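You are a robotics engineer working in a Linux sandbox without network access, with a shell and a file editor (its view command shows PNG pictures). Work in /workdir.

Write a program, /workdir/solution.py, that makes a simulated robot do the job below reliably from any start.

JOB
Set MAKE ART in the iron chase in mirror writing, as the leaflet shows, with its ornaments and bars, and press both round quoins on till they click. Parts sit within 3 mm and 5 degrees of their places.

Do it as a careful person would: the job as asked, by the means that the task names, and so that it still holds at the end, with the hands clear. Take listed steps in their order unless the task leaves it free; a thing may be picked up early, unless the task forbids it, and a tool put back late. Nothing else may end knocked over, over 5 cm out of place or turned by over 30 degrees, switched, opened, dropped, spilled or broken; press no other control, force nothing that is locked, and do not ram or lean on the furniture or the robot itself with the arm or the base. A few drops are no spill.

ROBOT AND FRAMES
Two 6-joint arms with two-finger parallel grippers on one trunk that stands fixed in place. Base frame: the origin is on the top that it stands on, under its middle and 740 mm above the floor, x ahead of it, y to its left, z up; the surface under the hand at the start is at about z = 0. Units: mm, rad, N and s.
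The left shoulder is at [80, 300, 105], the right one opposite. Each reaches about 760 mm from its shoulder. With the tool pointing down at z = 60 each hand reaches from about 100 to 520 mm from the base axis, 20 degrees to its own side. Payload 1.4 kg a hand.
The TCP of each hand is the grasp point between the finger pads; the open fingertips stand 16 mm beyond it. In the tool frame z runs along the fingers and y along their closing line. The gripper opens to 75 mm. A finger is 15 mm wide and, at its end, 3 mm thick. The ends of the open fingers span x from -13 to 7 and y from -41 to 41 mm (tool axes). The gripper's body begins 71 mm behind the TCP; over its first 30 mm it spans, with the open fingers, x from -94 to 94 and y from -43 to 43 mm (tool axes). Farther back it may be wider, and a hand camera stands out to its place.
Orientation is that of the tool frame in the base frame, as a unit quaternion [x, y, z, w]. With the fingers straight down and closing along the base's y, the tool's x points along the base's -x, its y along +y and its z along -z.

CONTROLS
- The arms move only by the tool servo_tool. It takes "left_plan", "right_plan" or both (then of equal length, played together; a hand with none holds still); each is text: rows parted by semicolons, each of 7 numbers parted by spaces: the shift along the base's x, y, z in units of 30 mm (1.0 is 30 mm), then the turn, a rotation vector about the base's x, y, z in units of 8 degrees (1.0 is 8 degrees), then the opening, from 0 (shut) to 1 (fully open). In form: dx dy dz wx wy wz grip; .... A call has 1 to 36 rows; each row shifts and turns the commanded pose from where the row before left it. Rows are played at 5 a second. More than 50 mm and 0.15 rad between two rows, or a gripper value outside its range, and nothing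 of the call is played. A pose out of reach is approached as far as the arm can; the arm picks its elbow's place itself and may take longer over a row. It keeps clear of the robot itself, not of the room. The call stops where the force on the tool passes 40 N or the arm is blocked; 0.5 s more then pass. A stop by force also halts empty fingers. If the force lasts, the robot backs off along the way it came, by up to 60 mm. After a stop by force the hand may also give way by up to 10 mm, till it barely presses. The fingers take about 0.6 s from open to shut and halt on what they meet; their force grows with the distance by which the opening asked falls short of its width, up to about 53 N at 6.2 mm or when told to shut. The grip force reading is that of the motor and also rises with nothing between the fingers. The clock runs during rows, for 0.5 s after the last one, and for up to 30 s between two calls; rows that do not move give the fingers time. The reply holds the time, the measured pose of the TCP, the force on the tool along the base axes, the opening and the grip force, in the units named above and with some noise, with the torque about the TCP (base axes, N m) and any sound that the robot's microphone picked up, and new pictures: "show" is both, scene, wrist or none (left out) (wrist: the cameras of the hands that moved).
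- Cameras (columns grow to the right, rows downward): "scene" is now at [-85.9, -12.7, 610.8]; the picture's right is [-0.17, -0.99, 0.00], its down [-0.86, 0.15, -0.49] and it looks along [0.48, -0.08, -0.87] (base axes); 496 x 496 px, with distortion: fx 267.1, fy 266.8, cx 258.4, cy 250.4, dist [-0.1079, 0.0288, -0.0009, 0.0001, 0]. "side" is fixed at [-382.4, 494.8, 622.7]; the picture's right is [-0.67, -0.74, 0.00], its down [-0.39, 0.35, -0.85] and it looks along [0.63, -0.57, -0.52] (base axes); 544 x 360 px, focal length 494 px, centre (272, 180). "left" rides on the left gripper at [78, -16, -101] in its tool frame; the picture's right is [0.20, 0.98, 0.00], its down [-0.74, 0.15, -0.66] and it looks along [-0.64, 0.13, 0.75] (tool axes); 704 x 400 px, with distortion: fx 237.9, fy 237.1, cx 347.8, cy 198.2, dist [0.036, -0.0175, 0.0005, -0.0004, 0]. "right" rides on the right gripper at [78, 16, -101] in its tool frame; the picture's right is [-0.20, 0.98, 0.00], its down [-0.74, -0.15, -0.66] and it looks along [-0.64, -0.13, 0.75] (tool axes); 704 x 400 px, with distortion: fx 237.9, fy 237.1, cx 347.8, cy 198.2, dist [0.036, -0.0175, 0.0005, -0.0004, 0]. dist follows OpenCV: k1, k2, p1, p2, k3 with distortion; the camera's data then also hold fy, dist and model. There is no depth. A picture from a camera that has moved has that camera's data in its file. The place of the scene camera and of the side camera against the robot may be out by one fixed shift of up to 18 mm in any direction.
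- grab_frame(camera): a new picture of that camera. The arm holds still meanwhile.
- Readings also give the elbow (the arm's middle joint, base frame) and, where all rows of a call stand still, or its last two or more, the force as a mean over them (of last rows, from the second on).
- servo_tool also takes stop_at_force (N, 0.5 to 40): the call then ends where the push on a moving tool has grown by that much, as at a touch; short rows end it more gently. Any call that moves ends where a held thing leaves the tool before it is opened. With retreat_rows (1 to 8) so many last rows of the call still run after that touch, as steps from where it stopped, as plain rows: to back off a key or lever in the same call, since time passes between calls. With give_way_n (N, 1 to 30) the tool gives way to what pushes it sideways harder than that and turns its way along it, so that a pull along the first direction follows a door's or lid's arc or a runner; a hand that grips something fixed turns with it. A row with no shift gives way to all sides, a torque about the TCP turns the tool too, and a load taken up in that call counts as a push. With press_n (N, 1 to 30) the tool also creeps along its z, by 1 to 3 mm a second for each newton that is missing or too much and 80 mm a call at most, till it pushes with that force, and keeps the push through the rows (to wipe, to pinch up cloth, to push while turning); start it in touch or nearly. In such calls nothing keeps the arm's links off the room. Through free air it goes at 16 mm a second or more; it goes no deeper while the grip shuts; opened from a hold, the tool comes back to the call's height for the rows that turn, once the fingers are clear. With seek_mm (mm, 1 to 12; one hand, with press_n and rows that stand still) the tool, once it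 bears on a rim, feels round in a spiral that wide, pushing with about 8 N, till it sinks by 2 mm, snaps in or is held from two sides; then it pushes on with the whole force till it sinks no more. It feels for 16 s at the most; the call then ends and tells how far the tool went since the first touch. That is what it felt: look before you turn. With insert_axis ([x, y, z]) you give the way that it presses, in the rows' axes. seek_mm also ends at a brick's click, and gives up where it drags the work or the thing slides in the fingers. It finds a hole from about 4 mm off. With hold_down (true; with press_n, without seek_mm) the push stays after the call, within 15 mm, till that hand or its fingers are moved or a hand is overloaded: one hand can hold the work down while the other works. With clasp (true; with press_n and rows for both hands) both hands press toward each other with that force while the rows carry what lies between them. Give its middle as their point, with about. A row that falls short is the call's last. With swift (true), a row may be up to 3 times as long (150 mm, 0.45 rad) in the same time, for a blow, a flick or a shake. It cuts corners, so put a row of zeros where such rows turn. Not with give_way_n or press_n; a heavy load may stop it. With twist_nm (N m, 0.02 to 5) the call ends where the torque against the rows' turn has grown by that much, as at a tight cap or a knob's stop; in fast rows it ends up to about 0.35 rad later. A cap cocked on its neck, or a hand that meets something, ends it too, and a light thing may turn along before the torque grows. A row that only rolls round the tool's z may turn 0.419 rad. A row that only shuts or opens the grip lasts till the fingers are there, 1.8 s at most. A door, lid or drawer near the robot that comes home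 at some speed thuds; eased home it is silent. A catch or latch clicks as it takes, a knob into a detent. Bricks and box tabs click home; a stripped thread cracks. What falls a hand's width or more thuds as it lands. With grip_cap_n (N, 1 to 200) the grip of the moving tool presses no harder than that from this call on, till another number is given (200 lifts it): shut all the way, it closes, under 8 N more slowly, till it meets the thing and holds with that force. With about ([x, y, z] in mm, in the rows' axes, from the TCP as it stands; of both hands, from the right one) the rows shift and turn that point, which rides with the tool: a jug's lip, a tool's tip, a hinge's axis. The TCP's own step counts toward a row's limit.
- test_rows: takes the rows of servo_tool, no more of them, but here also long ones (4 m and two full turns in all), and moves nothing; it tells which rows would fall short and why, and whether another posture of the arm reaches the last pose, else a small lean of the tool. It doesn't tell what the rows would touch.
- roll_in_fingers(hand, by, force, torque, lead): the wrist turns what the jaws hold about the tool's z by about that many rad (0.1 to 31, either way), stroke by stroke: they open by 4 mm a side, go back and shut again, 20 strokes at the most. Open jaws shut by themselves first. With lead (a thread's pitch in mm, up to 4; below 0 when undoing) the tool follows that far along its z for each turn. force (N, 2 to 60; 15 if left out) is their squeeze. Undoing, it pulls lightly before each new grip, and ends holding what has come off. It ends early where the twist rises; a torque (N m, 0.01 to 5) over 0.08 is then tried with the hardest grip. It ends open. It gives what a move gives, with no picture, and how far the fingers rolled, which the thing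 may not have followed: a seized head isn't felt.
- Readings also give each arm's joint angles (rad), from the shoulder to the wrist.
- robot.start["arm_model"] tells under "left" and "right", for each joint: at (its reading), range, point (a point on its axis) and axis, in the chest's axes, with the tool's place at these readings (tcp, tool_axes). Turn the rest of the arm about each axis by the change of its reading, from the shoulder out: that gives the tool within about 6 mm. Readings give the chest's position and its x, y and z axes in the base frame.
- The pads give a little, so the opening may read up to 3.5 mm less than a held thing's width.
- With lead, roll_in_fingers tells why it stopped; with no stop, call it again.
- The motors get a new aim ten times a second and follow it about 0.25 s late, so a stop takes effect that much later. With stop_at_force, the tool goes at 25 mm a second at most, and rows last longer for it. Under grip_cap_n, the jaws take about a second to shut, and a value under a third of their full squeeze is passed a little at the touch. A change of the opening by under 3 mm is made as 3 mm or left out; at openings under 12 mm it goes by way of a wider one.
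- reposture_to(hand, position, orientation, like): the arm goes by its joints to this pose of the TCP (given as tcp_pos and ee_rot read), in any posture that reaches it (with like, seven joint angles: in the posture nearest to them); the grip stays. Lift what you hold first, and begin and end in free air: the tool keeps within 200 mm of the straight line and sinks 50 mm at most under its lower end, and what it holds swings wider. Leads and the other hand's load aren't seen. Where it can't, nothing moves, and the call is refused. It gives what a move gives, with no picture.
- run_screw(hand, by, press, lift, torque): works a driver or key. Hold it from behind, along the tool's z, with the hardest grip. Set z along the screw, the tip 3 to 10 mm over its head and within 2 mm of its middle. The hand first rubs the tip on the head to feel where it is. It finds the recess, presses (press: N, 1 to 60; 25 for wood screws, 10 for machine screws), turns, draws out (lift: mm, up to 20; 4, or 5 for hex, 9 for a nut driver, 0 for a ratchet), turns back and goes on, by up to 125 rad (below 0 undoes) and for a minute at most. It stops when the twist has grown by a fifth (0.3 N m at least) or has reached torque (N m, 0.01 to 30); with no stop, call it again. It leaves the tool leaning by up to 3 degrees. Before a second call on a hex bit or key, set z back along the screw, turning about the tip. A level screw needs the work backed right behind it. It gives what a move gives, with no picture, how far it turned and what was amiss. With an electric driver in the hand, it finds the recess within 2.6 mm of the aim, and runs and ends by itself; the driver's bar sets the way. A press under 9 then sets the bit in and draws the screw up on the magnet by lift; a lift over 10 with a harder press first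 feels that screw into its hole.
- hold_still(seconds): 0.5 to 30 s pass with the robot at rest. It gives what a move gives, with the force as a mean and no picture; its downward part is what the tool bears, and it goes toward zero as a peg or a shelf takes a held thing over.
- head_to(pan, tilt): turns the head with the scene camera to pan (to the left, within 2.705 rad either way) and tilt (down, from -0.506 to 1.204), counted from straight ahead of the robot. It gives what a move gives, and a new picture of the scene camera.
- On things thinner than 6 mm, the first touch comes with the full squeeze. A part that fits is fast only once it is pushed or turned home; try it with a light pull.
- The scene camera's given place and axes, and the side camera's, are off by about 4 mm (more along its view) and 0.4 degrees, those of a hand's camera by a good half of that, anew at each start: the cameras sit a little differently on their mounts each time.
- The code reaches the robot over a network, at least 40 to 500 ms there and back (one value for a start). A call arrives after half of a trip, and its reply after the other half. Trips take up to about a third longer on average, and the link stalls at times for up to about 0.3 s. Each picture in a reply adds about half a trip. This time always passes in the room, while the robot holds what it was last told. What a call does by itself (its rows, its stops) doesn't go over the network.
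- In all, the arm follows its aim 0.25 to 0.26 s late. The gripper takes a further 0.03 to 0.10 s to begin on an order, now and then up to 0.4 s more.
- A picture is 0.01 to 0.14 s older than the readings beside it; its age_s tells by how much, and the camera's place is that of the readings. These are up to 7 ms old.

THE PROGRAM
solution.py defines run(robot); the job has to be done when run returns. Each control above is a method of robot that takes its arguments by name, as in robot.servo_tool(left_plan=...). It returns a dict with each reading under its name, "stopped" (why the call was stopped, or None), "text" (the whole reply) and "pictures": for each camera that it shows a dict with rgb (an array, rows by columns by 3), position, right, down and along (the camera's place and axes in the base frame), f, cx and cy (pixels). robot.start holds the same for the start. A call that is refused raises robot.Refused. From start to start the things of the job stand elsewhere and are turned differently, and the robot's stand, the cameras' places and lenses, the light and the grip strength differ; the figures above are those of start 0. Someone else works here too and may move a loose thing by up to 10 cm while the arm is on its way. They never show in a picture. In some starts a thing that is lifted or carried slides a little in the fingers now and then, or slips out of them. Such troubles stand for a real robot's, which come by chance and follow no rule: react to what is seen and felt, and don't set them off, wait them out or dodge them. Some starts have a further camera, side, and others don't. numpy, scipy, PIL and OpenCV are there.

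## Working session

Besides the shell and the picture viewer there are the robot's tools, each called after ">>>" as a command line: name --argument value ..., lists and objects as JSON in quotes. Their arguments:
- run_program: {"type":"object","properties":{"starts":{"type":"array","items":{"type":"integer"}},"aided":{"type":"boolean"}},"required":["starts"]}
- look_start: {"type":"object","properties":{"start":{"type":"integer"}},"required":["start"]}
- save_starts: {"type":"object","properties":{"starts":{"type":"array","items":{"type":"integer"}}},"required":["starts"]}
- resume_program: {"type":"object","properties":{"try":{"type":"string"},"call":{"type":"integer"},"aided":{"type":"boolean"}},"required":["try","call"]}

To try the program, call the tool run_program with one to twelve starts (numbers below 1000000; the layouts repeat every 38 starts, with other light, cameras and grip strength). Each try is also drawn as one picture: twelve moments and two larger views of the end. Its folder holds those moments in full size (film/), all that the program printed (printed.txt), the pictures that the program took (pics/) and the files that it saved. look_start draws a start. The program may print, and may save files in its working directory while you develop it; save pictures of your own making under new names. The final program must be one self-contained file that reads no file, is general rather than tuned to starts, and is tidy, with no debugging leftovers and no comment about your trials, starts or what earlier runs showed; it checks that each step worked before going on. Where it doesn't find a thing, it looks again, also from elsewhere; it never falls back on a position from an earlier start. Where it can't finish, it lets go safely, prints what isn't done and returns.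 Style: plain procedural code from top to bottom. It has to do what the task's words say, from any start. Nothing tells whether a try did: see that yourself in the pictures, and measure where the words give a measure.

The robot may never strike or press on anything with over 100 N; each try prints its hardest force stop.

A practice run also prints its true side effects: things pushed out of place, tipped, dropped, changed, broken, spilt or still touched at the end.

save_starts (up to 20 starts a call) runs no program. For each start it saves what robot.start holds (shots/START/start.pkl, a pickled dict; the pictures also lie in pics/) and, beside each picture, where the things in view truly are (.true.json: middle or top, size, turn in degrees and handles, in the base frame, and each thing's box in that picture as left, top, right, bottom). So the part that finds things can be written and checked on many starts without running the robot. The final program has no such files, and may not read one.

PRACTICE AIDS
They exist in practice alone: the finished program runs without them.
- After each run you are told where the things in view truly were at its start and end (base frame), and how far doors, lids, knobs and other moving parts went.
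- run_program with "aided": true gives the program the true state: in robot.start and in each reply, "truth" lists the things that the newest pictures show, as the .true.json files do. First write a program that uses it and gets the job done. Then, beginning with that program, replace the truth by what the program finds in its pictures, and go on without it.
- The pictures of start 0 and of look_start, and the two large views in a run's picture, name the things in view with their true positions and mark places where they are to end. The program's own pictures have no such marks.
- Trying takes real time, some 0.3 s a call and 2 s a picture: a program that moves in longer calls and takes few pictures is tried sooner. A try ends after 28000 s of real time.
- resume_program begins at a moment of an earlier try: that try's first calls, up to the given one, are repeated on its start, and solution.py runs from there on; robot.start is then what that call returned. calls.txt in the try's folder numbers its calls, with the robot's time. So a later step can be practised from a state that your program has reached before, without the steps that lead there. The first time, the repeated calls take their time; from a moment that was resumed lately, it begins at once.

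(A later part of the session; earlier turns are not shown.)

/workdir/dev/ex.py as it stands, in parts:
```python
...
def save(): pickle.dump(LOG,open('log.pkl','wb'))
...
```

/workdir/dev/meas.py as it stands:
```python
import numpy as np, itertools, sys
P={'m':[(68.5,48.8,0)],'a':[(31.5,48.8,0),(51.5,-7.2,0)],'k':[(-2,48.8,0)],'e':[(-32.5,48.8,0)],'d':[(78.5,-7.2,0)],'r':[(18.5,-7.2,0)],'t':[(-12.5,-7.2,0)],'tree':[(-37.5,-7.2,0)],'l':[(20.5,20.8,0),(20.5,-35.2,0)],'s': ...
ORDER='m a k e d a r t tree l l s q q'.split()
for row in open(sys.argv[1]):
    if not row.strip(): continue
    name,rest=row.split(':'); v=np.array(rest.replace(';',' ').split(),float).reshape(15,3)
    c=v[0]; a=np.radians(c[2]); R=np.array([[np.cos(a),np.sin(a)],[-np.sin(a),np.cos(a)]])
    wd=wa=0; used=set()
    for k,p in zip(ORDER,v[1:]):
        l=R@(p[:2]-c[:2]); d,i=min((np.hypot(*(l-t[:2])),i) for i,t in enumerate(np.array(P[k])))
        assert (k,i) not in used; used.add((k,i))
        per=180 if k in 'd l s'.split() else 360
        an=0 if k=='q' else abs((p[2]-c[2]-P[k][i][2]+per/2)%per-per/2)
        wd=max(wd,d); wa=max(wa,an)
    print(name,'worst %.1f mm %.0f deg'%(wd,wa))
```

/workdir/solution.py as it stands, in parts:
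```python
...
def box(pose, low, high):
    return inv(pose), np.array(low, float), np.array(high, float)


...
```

View /tmp/c4088.png

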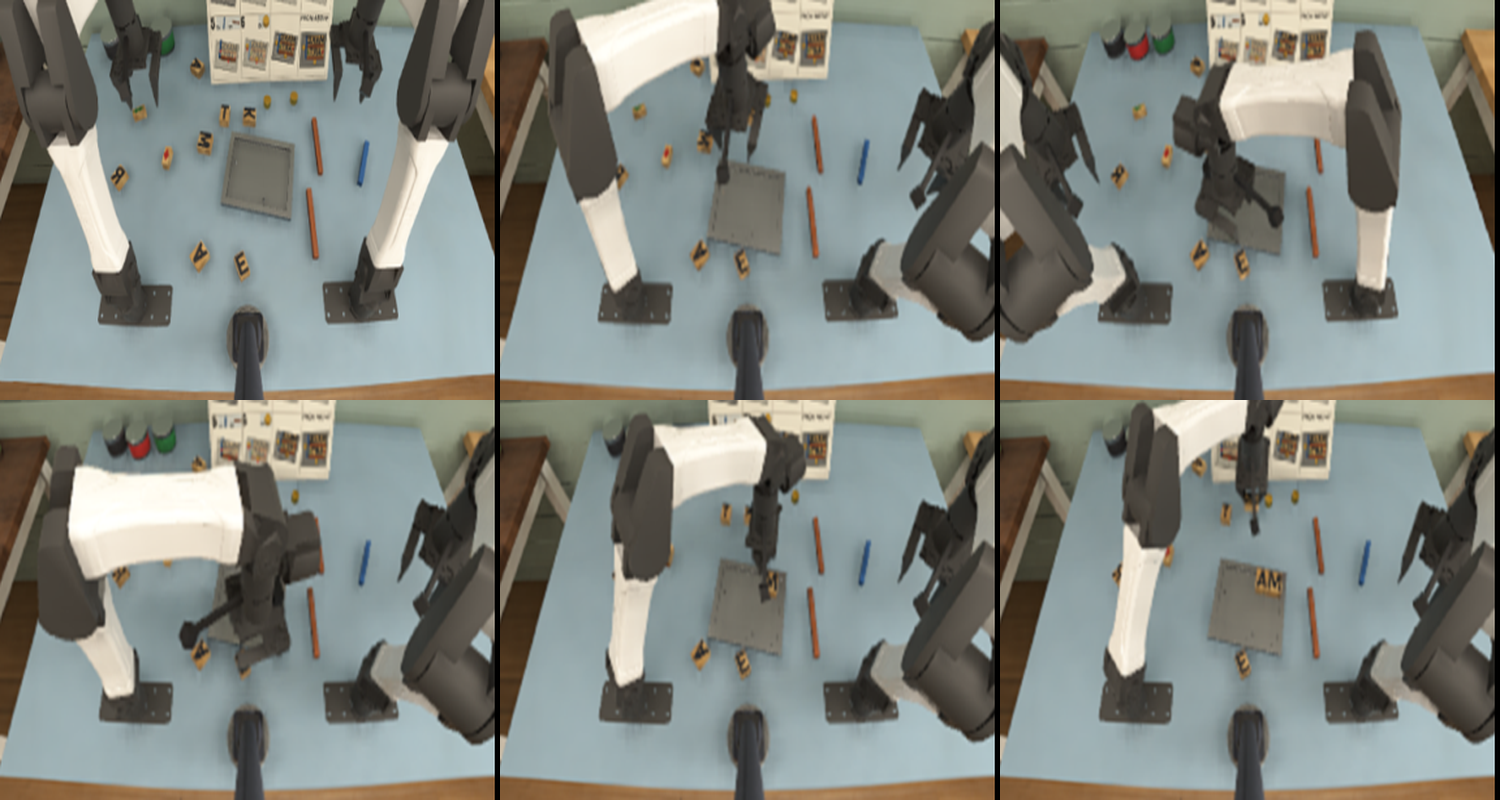

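View /tmp/lab0.png

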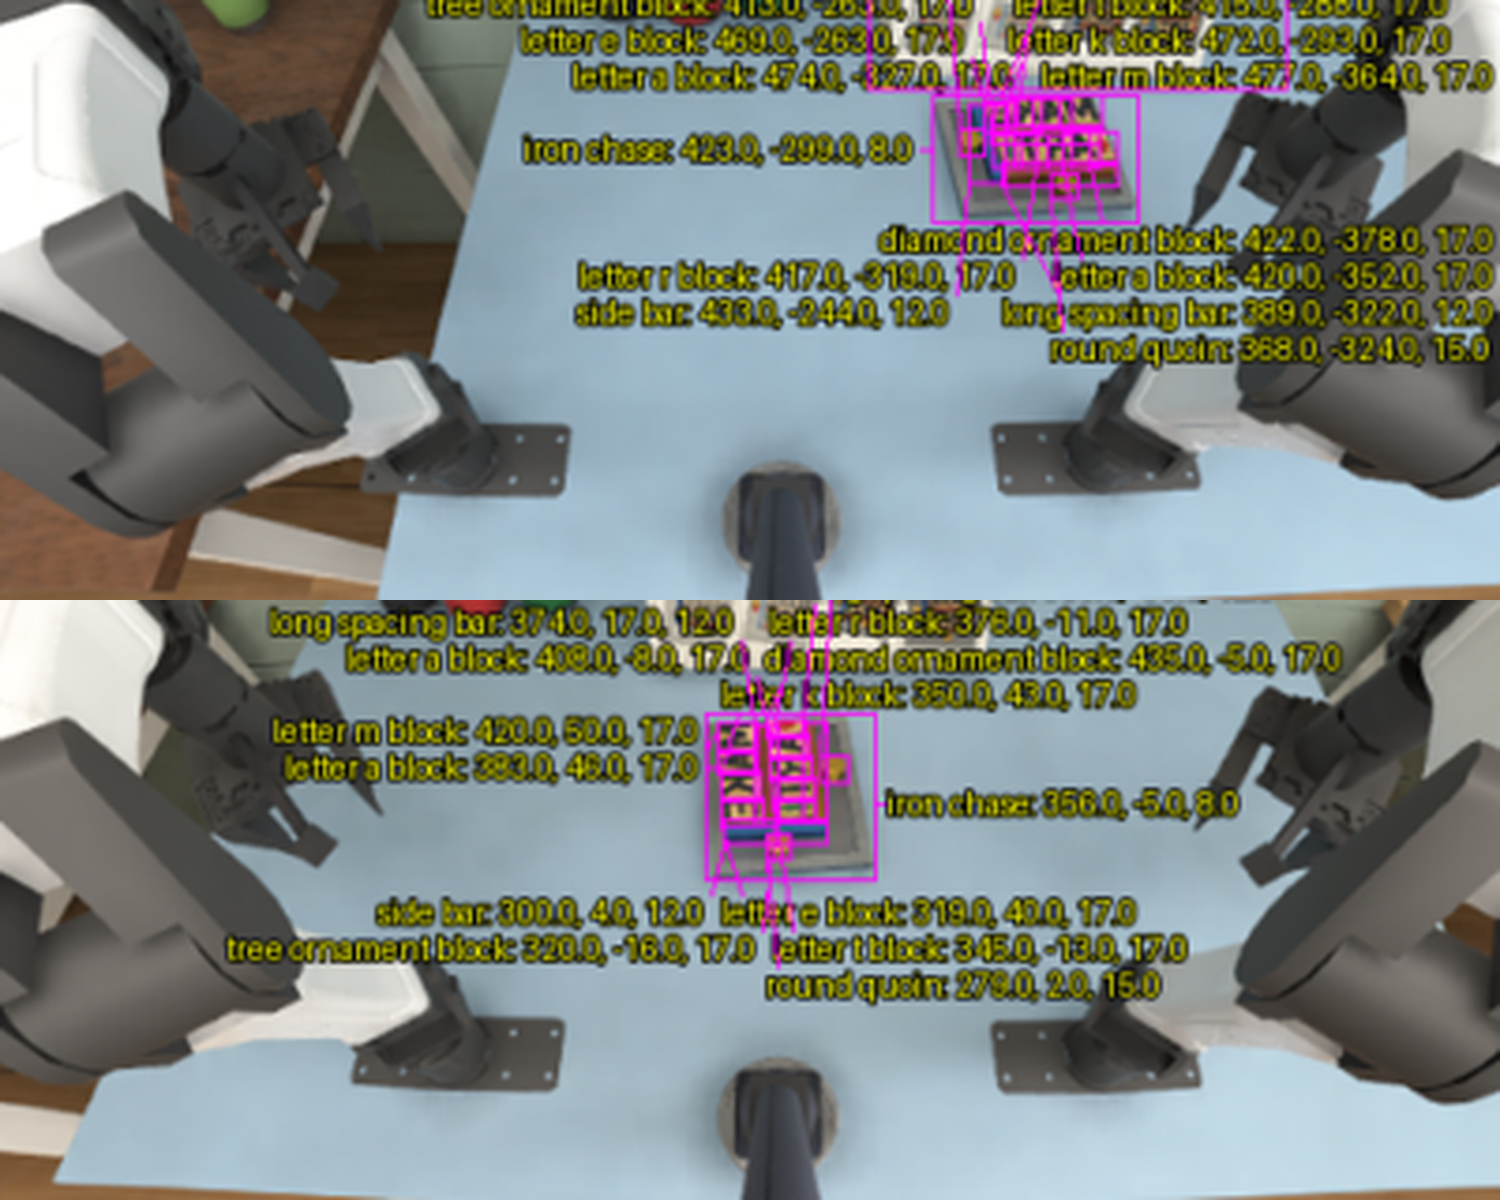

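View /tmp/lab1.png

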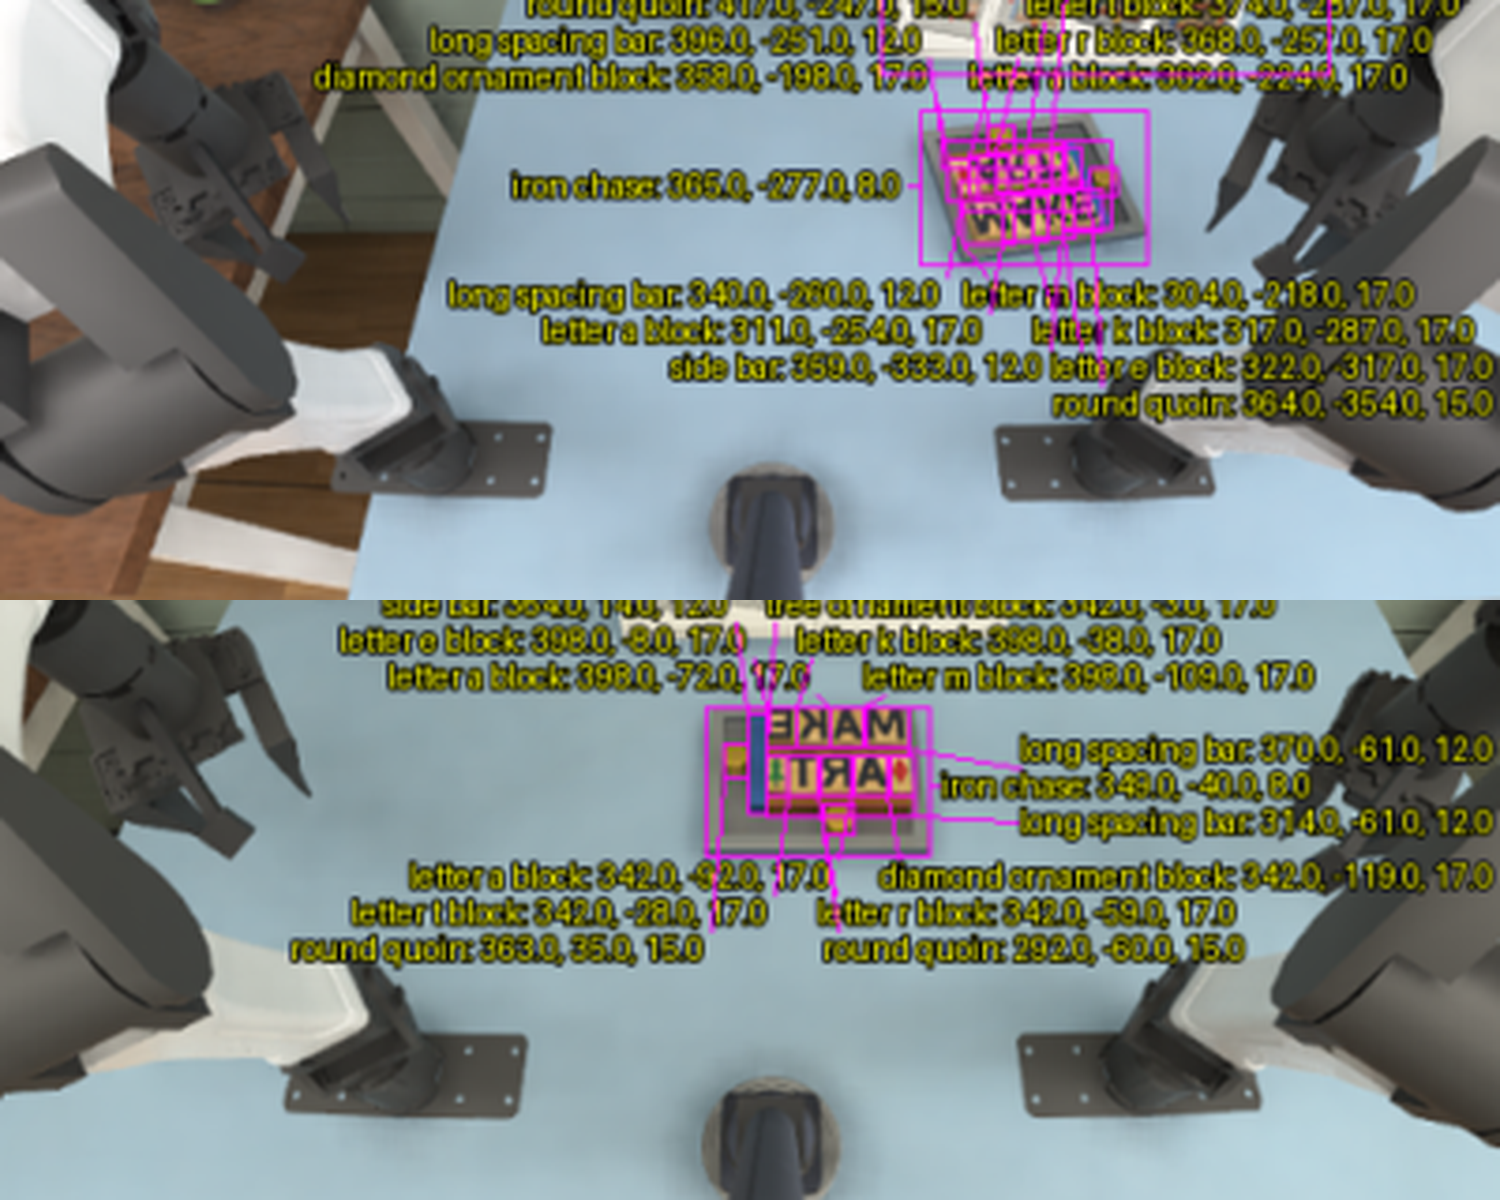

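```bash
cd /workdir && ls runs | grep -E 'start70(1[7-9]|2[0-9])$'; ls shots 2>/dev/null | grep -E '^70'; python3 -c "print([n%38 for n in range(7017,7027)])"
```

```text
[25, 26, 27, 28, 29, 30, 31, 32, 33, 34]
```

>>> run_program --starts '[7017,7018,7019,7020,7021,7022,7023,7024,7025,7026]'

```text
start 7017: the program ran to its end; ended at 1313 s after 796 calls; force stops 0; side effects: none; picture: runs/076_start7017/film.png
truly, at the start (base frame, mm): iron chase middle [299.0, 10.0, 8.0], turned -90.0 degrees; letter m block middle [169.0, 238.0, 12.0], turned -165.0 degrees; letter a block middle [280.0, 416.0, 12.0], turned -43.0 degrees; letter k block middle [281.0, 252.0, 12.0], turned 156.0 degrees; letter e block middle [162.0, 86.0, 12.0], turned 92.0 degrees; diamond ornament block middle [260.0, 346.0, 12.0], turned 12.0 degrees; letter a block middle [378.0, 176.0, 12.0], turned -42.0 degrees; letter r block middle [408.0, 298.0, 12.0], turned 100.0 degrees; letter t block middle [189.0, 423.0, 12.0], turned -142.0 degrees; tree ornament block middle [451.0, 20.0, 12.0], turned -99.0 degrees; long spacing bar middle [162.0, -175.0, 7.0], turned 130.0 degrees; long spacing bar middle [269.0, -219.0, 7.0], turned -89.0 degrees; side bar middle [328.0, -272.0, 7.0], turned -57.0 degrees; round quoin middle [404.0, -194.0, 10.0], turned 105.0 degrees; round quoin middle [479.0, -273.0, 10.0], turned -129.0 degrees; ink tin middle [649.0, 370.0, 28.0], turned 0.0 degrees
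truly, at the end (base frame, mm): iron chase middle [299.0, 10.0, 8.0], turned -90.0 degrees; letter m block middle [348.0, -59.0, 17.0], turned -90.0 degrees; letter a block middle [348.0, -22.0, 17.0], turned -90.0 degrees; letter k block middle [348.0, 12.0, 17.0], turned -90.0 degrees; letter e block middle [348.0, 42.0, 17.0], turned -90.0 degrees; diamond ornament block middle [292.0, -69.0, 17.0], turned -90.0 degrees; letter a block middle [292.0, -42.0, 17.0], turned -90.0 degrees; letter r block middle [292.0, -9.0, 17.0], turned -90.0 degrees; letter t block middle [292.0, 22.0, 17.0], turned -90.0 degrees; tree ornament block middle [291.0, 47.0, 17.0], turned -90.0 degrees; long spacing bar middle [320.0, -11.0, 12.0], turned 90.0 degrees; long spacing bar middle [264.0, -10.0, 12.0], turned -90.0 degrees; side bar middle [314.0, 65.0, 12.0], turned -1.0 degrees; round quoin middle [313.0, 85.0, 15.0], turned 93.0 degrees; round quoin middle [242.0, -10.0, 15.0], turned -36.0 degrees; ink tin middle [634.0, 470.0, 28.0], turned 0.0 degrees
The form is set and both quoins have clicked.

start 7018: the program ran to its end; ended at 1348 s after 801 calls; force stops 0; side effects: none; picture: runs/076_start7018/film.png
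truly, at the start (base frame, mm): iron chase middle [349.0, -40.0, 8.0], turned -90.0 degrees; letter m block middle [486.0, -157.0, 12.0], turned -140.0 degrees; letter a block middle [372.0, 306.0, 12.0], turned -52.0 degrees; letter k block middle [249.0, 183.0, 12.0], turned -101.0 degrees; letter e block middle [312.0, 400.0, 12.0], turned -143.0 degrees; diamond ornament block middle [111.0, 172.0, 12.0], turned 179.0 degrees; letter a block middle [405.0, 206.0, 12.0], turned -80.0 degrees; letter r block middle [247.0, 98.0, 12.0], turned 83.0 degrees; letter t block middle [147.0, -13.0, 12.0], turned -4.0 degrees; tree ornament block middle [500.0, 313.0, 12.0], turned 11.0 degrees; long spacing bar middle [337.0, -426.0, 7.0], turned -18.0 degrees; long spacing bar middle [163.0, -82.0, 7.0], turned 161.0 degrees; side bar middle [287.0, -275.0, 7.0], turned 122.0 degrees; round quoin middle [495.0, -284.0, 10.0], turned -58.0 degrees; round quoin middle [270.0, -183.0, 10.0], turned 55.0 degrees; ink tin middle [699.0, 320.0, 28.0], turned 0.0 degrees
truly, at the end (base frame, mm): iron chase middle [349.0, -40.0, 8.0], turned -90.0 degrees; letter m block middle [398.0, -109.0, 17.0], turned -90.0 degrees; letter a block middle [398.0, -72.0, 17.0], turned -90.0 degrees; letter k block middle [398.0, -38.0, 17.0], turned -90.0 degrees; letter e block middle [397.0, -7.0, 17.0], turned -90.0 degrees; diamond ornament block middle [342.0, -119.0, 17.0], turned -90.0 degrees; letter a block middle [342.0, -92.0, 17.0], turned -90.0 degrees; letter r block middle [342.0, -59.0, 17.0], turned -90.0 degrees; letter t block middle [342.0, -28.0, 17.0], turned -90.0 degrees; tree ornament block middle [341.0, -3.0, 17.0], turned -90.0 degrees; long spacing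 bar middle [370.0, -61.0, 12.0], turned 90.0 degrees; long spacing bar middle [314.0, -61.0, 12.0], turned 90.0 degrees; side bar middle [363.0, 15.0, 12.0], turned 180.0 degrees; round quoin middle [292.0, -60.0, 15.0], turned 35.0 degrees; round quoin middle [363.0, 35.0, 15.0], turned 45.0 degrees
The form is set and both quoins have clicked.

start 7019: the program ran to its end; ended at 1410 s after 933 calls; force stops 0; side effects: none; picture: runs/076_start7019/film.png
truly, at the start (base frame, mm): iron chase middle [267.0, -120.0, 8.0], turned -3.0 degrees; letter m block middle [386.0, 74.0, 12.0], turned -106.0 degrees; letter a block middle [475.0, -55.0, 12.0], turned 44.0 degrees; letter k block middle [370.0, 204.0, 12.0], turned 147.0 degrees; letter e block middle [464.0, 253.0, 12.0], turned -163.0 degrees; diamond ornament block middle [101.0, 68.0, 12.0], turned 20.0 degrees; letter a block middle [303.0, 125.0, 12.0], turned -58.0 degrees; letter r block middle [117.0, -50.0, 12.0], turned -134.0 degrees; letter t block middle [507.0, 176.0, 12.0], turned -15.0 degrees; tree ornament block middle [180.0, 71.0, 12.0], turned -90.0 degrees; long spacing bar middle [223.0, -419.0, 7.0], turned 104.0 degrees; long spacing bar middle [322.0, -367.0, 7.0], turned -117.0 degrees; side bar middle [403.0, -275.0, 7.0], turned 5.0 degrees; round quoin middle [224.0, -265.0, 10.0], turned -17.0 degrees; round quoin middle [467.0, -419.0, 10.0], turned 154.0 degrees; ink tin middle [684.0, 320.0, 28.0], turned 0.0 degrees
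truly, at the end (base frame, mm): iron chase middle [268.0, -120.0, 8.0], turned -3.0 degrees; letter m block middle [339.0, -75.0, 17.0], turned -3.0 degrees; letter a block middle [319.0, -130.0, 17.0], turned -3.0 degrees; letter k block middle [269.0, -71.0, 17.0], turned -3.0 degrees; letter e block middle [238.0, -69.0, 17.0], turned -3.0 degrees; diamond ornament block middle [346.0, -131.0, 17.0], turned -3.0 degrees; letter a block middle [302.0, -73.0, 17.0], turned -3.0 degrees; letter r block middle [286.0, -128.0, 17.0], turned -3.0 degrees; letter t block middle [255.0, -126.0, 17.0], turned -3.0 degrees; tree ornament block middle [231.0, -125.0, 17.0], turned -3.0 degrees; long spacing bar middle [286.0, -156.0, 12.0], turned 177.0 degrees; long spacing bar middle [289.0, -100.0, 12.0], turned 177.0 degrees; side bar middle [214.0, -102.0, 12.0], turned 86.0 degrees; round quoin middle [193.0, -102.0, 15.0], turned 9.0 degrees; round quoin middle [285.0, -177.0, 15.0], turned 177.0 degrees
Trying again: lost sight of the A
The form is set and both quoins have clicked.

start 7020: the program ran to its end; ended at 1591 s after 816 calls; force stops 0; side effects: none; picture: runs/076_start7020/film.png
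truly, at the start (base frame, mm): iron chase middle [346.0, 14.0, 8.0], turned -175.0 degrees; letter m block middle [489.0, 280.0, 12.0], turned 74.0 degrees; letter a block middle [147.0, 292.0, 12.0], turned 124.0 degrees; letter k block middle [335.0, -123.0, 12.0], turned -143.0 degrees; letter e block middle [396.0, 205.0, 12.0], turned -20.0 degrees; diamond ornament block middle [79.0, 29.0, 12.0], turned -7.0 degrees; letter a block middle [293.0, 259.0, 12.0], turned -15.0 degrees; letter r block middle [184.0, 96.0, 12.0], turned -7.0 degrees; letter t block middle [342.0, 405.0, 12.0], turned -1.0 degrees; tree ornament block middle [294.0, 184.0, 12.0], turned 0.0 degrees; long spacing bar middle [167.0, -161.0, 7.0], turned -96.0 degrees; long spacing bar middle [408.0, -402.0, 7.0], turned 3.0 degrees; side bar middle [509.0, -247.0, 7.0], turned 147.0 degrees; round quoin middle [419.0, -207.0, 10.0], turned -177.0 degrees; round quoin middle [490.0, -33.0, 10.0], turned 126.0 degrees; ink tin middle [699.0, 320.0, 28.0], turned 0.0 degrees
truly, at the end (base frame, mm): iron chase middle [340.0, 72.0, 8.0], turned -176.0 degrees; letter m block middle [275.0, 19.0, 17.0], turned -176.0 degrees; letter a block middle [288.0, 76.0, 17.0], turned -176.0 degrees; letter k block middle [345.0, 23.0, 17.0], turned -176.0 degrees; letter e block middle [376.0, 25.0, 17.0], turned -176.0 degrees; diamond ornament block middle [261.0, 74.0, 17.0], turned 4.0 degrees; letter a block middle [312.0, 21.0, 17.0], turned -176.0 degrees; letter r block middle [321.0, 78.0, 17.0], turned -176.0 degrees; letter t block middle [352.0, 80.0, 17.0], turned -176.0 degrees; tree ornament block middle [376.0, 81.0, 17.0], turned -176.0 degrees; long spacing bar middle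 [321.0, 50.0, 12.0], turned 4.0 degrees; long spacing bar middle [317.0, 106.0, 12.0], turned 4.0 degrees; side bar middle [396.0, 61.0, 12.0], turned -86.0 degrees; round quoin middle [316.0, 127.0, 15.0], turned -128.0 degrees; round quoin middle [417.0, 63.0, 15.0], turned 171.0 degrees
Trying again: something lies beside the diamond
The form is set and both quoins have clicked.

start 7021: the program ran to its end; ended at 1418 s after 830 calls; force stops 0; side effects: none; picture: runs/076_start7021/film.png
truly, at the start (base frame, mm): iron chase middle [305.0, -94.0, 8.0], turned -90.0 degrees; letter m block middle [79.0, -126.0, 12.0], turned -57.0 degrees; letter a block middle [372.0, 67.0, 12.0], turned 160.0 degrees; letter k block middle [129.0, -42.0, 12.0], turned -70.0 degrees; letter e block middle [153.0, 311.0, 12.0], turned -16.0 degrees; diamond ornament block middle [257.0, 78.0, 12.0], turned 173.0 degrees; letter a block middle [368.0, 184.0, 12.0], turned -75.0 degrees; letter r block middle [133.0, 168.0, 12.0], turned -86.0 degrees; letter t block middle [318.0, 325.0, 12.0], turned 75.0 degrees; tree ornament block middle [294.0, 221.0, 12.0], turned -31.0 degrees; long spacing bar middle [405.0, -225.0, 7.0], turned 5.0 degrees; long spacing bar middle [173.0, -339.0, 7.0], turned -76.0 degrees; side bar middle [362.0, -291.0, 7.0], turned -152.0 degrees; round quoin middle [163.0, -176.0, 10.0], turned -60.0 degrees; round quoin middle [310.0, -449.0, 10.0], turned 150.0 degrees; ink tin middle [634.0, 370.0, 28.0], turned 0.0 degrees
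truly, at the end (base frame, mm): iron chase middle [306.0, -94.0, 8.0], turned -90.0 degrees; letter m block middle [354.0, -163.0, 17.0], turned -90.0 degrees; letter a block middle [354.0, -126.0, 17.0], turned -90.0 degrees; letter k block middle [354.0, -92.0, 17.0], turned -90.0 degrees; letter e block middle [354.0, -62.0, 17.0], turned -90.0 degrees; diamond ornament block middle [298.0, -173.0, 17.0], turned 90.0 degrees; letter a block middle [298.0, -146.0, 17.0], turned -90.0 degrees; letter r block middle [298.0, -113.0, 17.0], turned -90.0 degrees; letter t block middle [298.0, -82.0, 17.0], turned -90.0 degrees; tree ornament block middle [298.0, -58.0, 17.0], turned -90.0 degrees; long spacing bar middle [326.0, -115.0, 12.0], turned 90.0 degrees; long spacing bar middle [270.0, -114.0, 12.0], turned 90.0 degrees; side bar middle [320.0, -39.0, 12.0], turned 179.0 degrees; round quoin middle [319.0, -19.0, 15.0], turned -127.0 degrees; round quoin middle [249.0, -115.0, 15.0], turned 81.0 degrees; ink tin middle [634.0, 370.0, 28.0], turned 0.0 degrees
The form is set and both quoins have clicked.

start 7022: the program ran to its end; ended at 1442 s after 822 calls; force stops 0; side effects: none; picture: runs/076_start7022/film.png
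truly, at the start (base frame, mm): iron chase middle [367.0, 66.0, 8.0], turned -91.0 degrees; letter m block middle [346.0, 521.0, 12.0], turned 154.0 degrees; letter a block middle [147.0, 399.0, 12.0], turned -105.0 degrees; letter k block middle [193.0, 28.0, 12.0], turned -65.0 degrees; letter e block middle [487.0, 501.0, 12.0], turned 63.0 degrees; diamond ornament block middle [216.0, 123.0, 12.0], turned 169.0 degrees; letter a block middle [362.0, 336.0, 12.0], turned 102.0 degrees; letter r block middle [493.0, -17.0, 12.0], turned 131.0 degrees; letter t block middle [225.0, 203.0, 12.0], turned 27.0 degrees; tree ornament block middle [455.0, 311.0, 12.0], turned -141.0 degrees; long spacing bar middle [447.0, -105.0, 7.0], turned -26.0 degrees; long spacing bar middle [249.0, -95.0, 7.0], turned 94.0 degrees; side bar middle [407.0, -284.0, 7.0], turned 41.0 degrees; round quoin middle [345.0, -140.0, 10.0], turned -78.0 degrees; round quoin middle [422.0, -193.0, 10.0], turned 48.0 degrees; ink tin middle [699.0, 420.0, 28.0], turned 0.0 degrees
truly, at the end (base frame, mm): iron chase middle [367.0, 66.0, 8.0], turned -91.0 degrees; letter m block middle [415.0, -3.0, 17.0], turned -91.0 degrees; letter a block middle [359.0, 14.0, 17.0], turned -91.0 degrees; letter k block middle [416.0, 67.0, 17.0], turned -91.0 degrees; letter e block middle [416.0, 98.0, 17.0], turned -91.0 degrees; diamond ornament block middle [359.0, -13.0, 17.0], turned 89.0 degrees; letter a block middle [415.0, 34.0, 17.0], turned -91.0 degrees; letter r block middle [359.0, 47.0, 17.0], turned -91.0 degrees; letter t block middle [360.0, 78.0, 17.0], turned -91.0 degrees; tree ornament block middle [360.0, 103.0, 17.0], turned -91.0 degrees; long spacing bar middle [331.0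, 46.0, 12.0], turned 89.0 degrees; long spacing bar middle [387.0, 45.0, 12.0], turned 89.0 degrees; side bar middle [382.0, 120.0, 12.0], turned -1.0 degrees; round quoin middle [381.0, 141.0, 15.0], turned -102.0 degrees; round quoin middle [310.0, 46.0, 15.0], turned -16.0 degrees
Trying again: lost sight of the M
Trying again: the long bar slipped out of the fingers
The form is set and both quoins have clicked.

start 7023: the program ran to its end; ended at 1684 s after 895 calls; force stops 0; side effects: none; picture: runs/076_start7023/film.png
truly, at the start (base frame, mm): iron chase middle [377.0, -141.0, 8.0], turned 88.0 degrees; letter m block middle [182.0, 8.0, 12.0], turned -131.0 degrees; letter a block middle [212.0, 118.0, 12.0], turned -128.0 degrees; letter k block middle [487.0, 89.0, 12.0], turned -117.0 degrees; letter e block middle [249.0, 48.0, 12.0], turned -9.0 degrees; diamond ornament block middle [421.0, 74.0, 12.0], turned -176.0 degrees; letter a block middle [366.0, 211.0, 12.0], turned 113.0 degrees; letter r block middle [450.0, 178.0, 12.0], turned -43.0 degrees; letter t block middle [198.0, -167.0, 12.0], turned -171.0 degrees; tree ornament block middle [400.0, 273.0, 12.0], turned 86.0 degrees; long spacing bar middle [317.0, -348.0, 7.0], turned -166.0 degrees; long spacing bar middle [274.0, -466.0, 7.0], turned -12.0 degrees; side bar middle [466.0, -358.0, 7.0], turned -171.0 degrees; round quoin middle [258.0, -151.0, 10.0], turned -173.0 degrees; round quoin middle [508.0, -293.0, 10.0], turned 164.0 degrees; ink tin middle [684.0, 320.0, 28.0], turned 0.0 degrees
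truly, at the end (base frame, mm): iron chase middle [377.0, -140.0, 8.0], turned 88.0 degrees; letter m block middle [330.0, -70.0, 17.0], turned 88.0 degrees; letter a block middle [329.0, -107.0, 17.0], turned 88.0 degrees; letter k block middle [328.0, -141.0, 17.0], turned 88.0 degrees; letter e block middle [327.0, -171.0, 17.0], turned 88.0 degrees; diamond ornament block middle [386.0, -62.0, 17.0], turned 88.0 degrees; letter a block middle [385.0, -88.0, 17.0], turned 88.0 degrees; letter r block middle [384.0, -121.0, 17.0], turned 88.0 degrees; letter t block middle [383.0, -152.0, 17.0], turned 88.0 degrees; tree ornament block middle [383.0, -177.0, 17.0], turned 88.0 degrees; long spacing bar middle [412.0, -121.0, 12.0], turned -92.0 degrees; long spacing bar middle [356.0, -119.0, 12.0], turned 88.0 degrees; side bar middle [360.0, -194.0, 12.0], turned 178.0 degrees; round quoin middle [360.0, -215.0, 15.0], turned -122.0 degrees; round quoin middle [434.0, -122.0, 15.0], turned 83.0 degrees
Trying again: the quoin slipped out of the fingers
Trying again: the quoin was righted and has to be read anew
The form is set and both quoins have clicked.

start 7024: the program ran to its end; ended at 1599 s after 800 calls; force stops 0; side effects: none; picture: runs/076_start7024/film.png
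truly, at the start (base frame, mm): iron chase middle [338.0, 57.0, 8.0], turned -132.0 degrees; letter m block middle [529.0, 88.0, 12.0], turned 118.0 degrees; letter a block middle [418.0, 416.0, 12.0], turned 72.0 degrees; letter k block middle [477.0, 11.0, 12.0], turned 102.0 degrees; letter e block middle [628.0, 197.0, 12.0], turned 148.0 degrees; diamond ornament block middle [264.0, 181.0, 12.0], turned -62.0 degrees; letter a block middle [505.0, 257.0, 12.0], turned -61.0 degrees; letter r block middle [664.0, 271.0, 12.0], turned -179.0 degrees; letter t block middle [376.0, 507.0, 12.0], turned 122.0 degrees; tree ornament block middle [413.0, 214.0, 12.0], turned -37.0 degrees; long spacing bar middle [117.0, 71.0, 7.0], turned 44.0 degrees; long spacing bar middle [241.0, 274.0, 7.0], turned -110.0 degrees; side bar middle [168.0, -179.0, 7.0], turned 75.0 degrees; round quoin middle [251.0, -82.0, 10.0], turned 86.0 degrees; round quoin middle [402.0, -75.0, 10.0], turned 92.0 degrees; leaflet middle [511.0, -175.0, 133.0], turned -131.0 degrees
truly, at the end (base frame, mm): iron chase middle [338.0, 57.0, 8.0], turned -132.0 degrees; letter m block middle [328.0, -27.0, 17.0], turned -132.0 degrees; letter a block middle [353.0, 1.0, 17.0], turned -132.0 degrees; letter k block middle [375.0, 25.0, 17.0], turned -132.0 degrees; letter e block middle [396.0, 48.0, 17.0], turned -132.0 degrees; diamond ornament block middle [280.0, 3.0, 17.0], turned 48.0 degrees; letter a block middle [298.0, 23.0, 17.0], turned -132.0 degrees; letter r block middle [320.0, 47.0, 17.0], turned -132.0 degrees; letter t block middle [341.0, 70.0, 17.0], turned -132.0 degrees; tree ornament block middle [357.0, 89.0, 17.0], turned -132.0 degrees; long spacing bar middle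 [298.0, 65.0, 12.0], turned 48.0 degrees; long spacing bar middle [340.0, 28.0, 12.0], turned 48.0 degrees; side bar middle [386.0, 88.0, 12.0], turned 137.0 degrees; round quoin middle [399.0, 104.0, 15.0], turned -65.0 degrees; round quoin middle [282.0, 80.0, 15.0], turned -88.0 degrees; leaflet middle [511.0, -175.0, 133.0], turned -131.0 degrees
The form is set and both quoins have clicked.

start 7025: the program ran to its end; ended at 1504 s after 840 calls; force stops 0; side effects: none; picture: runs/076_start7025/film.png
truly, at the start (base frame, mm): iron chase middle [349.0, -140.0, 8.0], turned -90.0 degrees; letter m block middle [257.0, 2.0, 12.0], turned 84.0 degrees; letter a block middle [480.0, 131.0, 12.0], turned -97.0 degrees; letter k block middle [397.0, 245.0, 12.0], turned -37.0 degrees; letter e block middle [222.0, -181.0, 12.0], turned 6.0 degrees; diamond ornament block middle [255.0, 193.0, 12.0], turned 29.0 degrees; letter a block middle [409.0, 65.0, 12.0], turned -70.0 degrees; letter r block middle [485.0, -120.0, 12.0], turned 58.0 degrees; letter t block middle [342.0, 83.0, 12.0], turned 90.0 degrees; tree ornament block middle [264.0, 123.0, 12.0], turned -164.0 degrees; long spacing bar middle [123.0, -78.0, 7.0], turned 22.0 degrees; long spacing bar middle [388.0, -363.0, 7.0], turned 86.0 degrees; side bar middle [284.0, -463.0, 7.0], turned 41.0 degrees; round quoin middle [236.0, -253.0, 10.0], turned 91.0 degrees; round quoin middle [206.0, -360.0, 10.0], turned -146.0 degrees; leaflet middle [642.0, -195.0, 133.0], turned -93.0 degrees
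truly, at the end (base frame, mm): iron chase middle [349.0, -140.0, 8.0], turned -90.0 degrees; letter m block middle [398.0, -209.0, 17.0], turned -90.0 degrees; letter a block middle [342.0, -192.0, 17.0], turned -90.0 degrees; letter k block middle [398.0, -138.0, 17.0], turned -90.0 degrees; letter e block middle [398.0, -108.0, 17.0], turned -90.0 degrees; diamond ornament block middle [342.0, -219.0, 17.0], turned -90.0 degrees; letter a block middle [398.0, -172.0, 17.0], turned -90.0 degrees; letter r block middle [342.0, -159.0, 17.0], turned -90.0 degrees; letter t block middle [342.0, -128.0, 17.0], turned -90.0 degrees; tree ornament block middle [342.0, -103.0, 17.0], turned -90.0 degrees; long spacing bar middle [314.0, -160.0, 12.0], turned 90.0 degrees; long spacing bar middle [370.0, -161.0, 12.0], turned -90.0 degrees; side bar middle [364.0, -85.0, 12.0], turned -1.0 degrees; round quoin middle [363.0, -65.0, 15.0], turned 101.0 degrees; round quoin middle [292.0, -160.0, 15.0], turned -173.0 degrees
The form is set and both quoins have clicked.

start 7026: the program ran to its end; ended at 1575 s after 882 calls; force stops 0; side effects: none; picture: runs/076_start7026/film.png
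truly, at the start (base frame, mm): iron chase middle [357.0, 154.0, 8.0], turned -88.0 degrees; letter m block middle [254.0, 342.0, 12.0], turned -9.0 degrees; letter a block middle [498.0, 63.0, 12.0], turned 58.0 degrees; letter k block middle [174.0, 592.0, 12.0], turned -135.0 degrees; letter e block middle [288.0, 488.0, 12.0], turned -38.0 degrees; diamond ornament block middle [441.0, 404.0, 12.0], turned 107.0 degrees; letter a block middle [158.0, 215.0, 12.0], turned 129.0 degrees; letter r block middle [521.0, 444.0, 12.0], turned 101.0 degrees; letter t block middle [508.0, 521.0, 12.0], turned -87.0 degrees; tree ornament block middle [403.0, 341.0, 12.0], turned 143.0 degrees; long spacing bar middle [470.0, -153.0, 7.0], turned -85.0 degrees; long spacing bar middle [118.0, 137.0, 7.0], turned 21.0 degrees; side bar middle [405.0, -135.0, 7.0], turned 77.0 degrees; round quoin middle [190.0, 42.0, 10.0], turned 59.0 degrees; round quoin middle [300.0, -11.0, 10.0], turned -5.0 degrees; leaflet middle [657.0, 109.0, 133.0], turned -89.0 degrees
truly, at the end (base frame, mm): iron chase middle [357.0, 153.0, 8.0], turned -88.0 degrees; letter m block middle [408.0, 86.0, 17.0], turned -88.0 degrees; letter a block middle [407.0, 123.0, 17.0], turned -88.0 degrees; letter k block middle [406.0, 157.0, 17.0], turned -88.0 degrees; letter e block middle [405.0, 188.0, 17.0], turned -88.0 degrees; diamond ornament block middle [353.0, 74.0, 17.0], turned -88.0 degrees; letter a block middle [352.0, 101.0, 17.0], turned -88.0 degrees; letter r block middle [351.0, 134.0, 17.0], turned -88.0 degrees; letter t block middle [350.0, 165.0, 17.0], turned -88.0 degrees; tree ornament block middle [349.0, 190.0, 17.0], turned -88.0 degrees; long spacing bar middle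 [323.0, 132.0, 12.0], turned -88.0 degrees; long spacing bar middle [379.0, 134.0, 12.0], turned -88.0 degrees; side bar middle [370.0, 209.0, 12.0], turned -179.0 degrees; round quoin middle [369.0, 229.0, 15.0], turned -121.0 degrees; round quoin middle [301.0, 131.0, 15.0], turned -55.0 degrees
The form is set and both quoins have clicked.
```

```bash
cd /workdir && cmp solution.py keep/solution_075.py && echo same && cat > /tmp/m076.txt <<'E'
7017: 299 10 -90; 348 -59 -90; 348 -22 -90; 348 12 -90; 348 42 -90; 292 -69 -90; 292 -42 -90; 292 -9 -90; 292 22 -90; 291 47 -90; 320 -11 90; 264 -10 -90; 314 65 -1; 313 85 93; 242 -10 -36
7018: 349 -40 -90; 398 -109 -90; 398 -72 -90; 398 -38 -90; 397 -7 -90; 342 -119 -90; 342 -92 -90; 342 -59 -90; 342 -28 -90; 341 -3 -90; 370 -61 90; 314 -61 90; 363 15 180; 292 -60 35; 363 35 45
7019: 268 -120 -3; 339 -75 -3; 319 -130 -3; 269 -71 -3; 238 -69 -3; 346 -131 -3; 302 -73 -3; 286 -128 -3; 255 -126 -3; 231 -125 -3; 286 -156 177; 289 -100 177; 214 -102 86; 193 -102 9; 285 -177 177
7020: 340 72 -176; 275 19 -176; 288 76 -176; 345 23 -176; 376 25 -176; 261 74 4; 312 21 -176; 321 78 -176; 352 80 -176; 376 81 -176; 321 50 4; 317 106 4; 396 61 -86; 316 127 -128; 417 63 171
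7021: 306 -94 -90; 354 -163 -90; 354 -126 -90; 354 -92 -90; 354 -62 -90; 298 -173 90; 298 -146 -90; 298 -113 -90; 298 -82 -90; 298 -58 -90; 326 -115 90; 270 -114 90; 320 -39 179; 319 -19 -127; 249 -115 81
7022: 367 66 -91; 415 -3 -91; 359 14 -91; 416 67 -91; 416 98 -91; 359 -13 89; 415 34 -91; 359 47 -91; 360 78 -91; 360 103 -91; 331 46 89; 387 45 89; 382 120 -1; 381 141 -102; 310 46 -16
7023: 377 -140 88; 330 -70 88; 329 -107 88; 328 -141 88; 327 -171 88; 386 -62 88; 385 -88 88; 384 -121 88; 383 -152 88; 383 -177 88; 412 -121 -92; 356 -119 88; 360 -194 178; 360 -215 -122; 434 -122 83
7024: 338 57 -132; 328 -27 -132; 353 1 -132; 375 25 -132; 396 48 -132; 280 3 48; 298 23 -132; 320 47 -132; 341 70 -132; 357 89 -132; 298 65 48; 340 28 48; 386 88 137; 399 104 -65; 282 80 -88
7025: 349 -140 -90; 398 -209 -90; 342 -192 -90; 398 -138 -90; 398 -108 -90; 342 -219 -90; 398 -172 -90; 342 -159 -90; 342 -128 -90; 342 -103 -90; 314 -160 90; 370 -161 -90; 364 -85 -1; 363 -65 101; 292 -160 -173
7026: 357 153 -88; 408 86 -88; 407 123 -88; 406 157 -88; 405 188 -88; 353 74 -88; 352 101 -88; 351 134 -88; 350 165 -88; 349 190 -88; 323 132 -88; 379 134 -88; 370 209 -179; 369 229 -121; 301 131 -55
E
python3 dev/meas.py /tmp/m076.txt
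python3 - <<'E'
from PIL import Image, ImageDraw
import glob, os
out=Image.new('RGB',(1500,1200))
def tile(f,box):
    i=Image.open(f).convert('RGB'); w,h=i.size
    t=i.crop((int(box[0]*w),int(box[1]*h),int(box[2]*w),int(box[3]*h))).resize((500,400),Image.LANCZOS)
    ImageDraw.Draw(t).text((5,385),f.split('/')[1]+' '+os.path.basename(f),fill=(255,0,0)); return t
a=sorted(glob.glob('runs/076_start7020/film/*.png'))
b=sorted(glob.glob('runs/076_start7017/film/*.png'))
for k,f in enumerate(a[:5]+[a[-1]]): out.paste(tile(f,(.2,.15,.8,.7)),(k%3*500,k//3*400))
for k,f in enumerate([b[0],b[1],b[-1]]): out.paste(tile(f,(.2,.1,.8,.65)),(k*500,800))
out.save('/tmp/c076.png')
out=Image.new('RGB',(1600,1200))
for k,d in enumerate(sorted(glob.glob('runs/076_start*'))):
    f=sorted(glob.glob(d+'/film/*.png'))[-1]
    out.paste(tile(f,(.15,.1,.85,.75)).resize((400,400)),(k%4*400,k//4*400))
out.save('/tmp/e076.png')
E
```

```text
same
7017 worst 0.9 mm 1 deg
7018 worst 0.9 mm 0 deg
7019 worst 0.9 mm 1 deg
7020 worst 1.2 mm 0 deg
7021 worst 1.7 mm 1 deg
7022 worst 1.5 mm 0 deg
7023 worst 1.3 mm 0 deg
7024 worst 1.1 mm 1 deg
7025 worst 0.5 mm 1 deg
7026 worst 1.0 mm 1 deg
```

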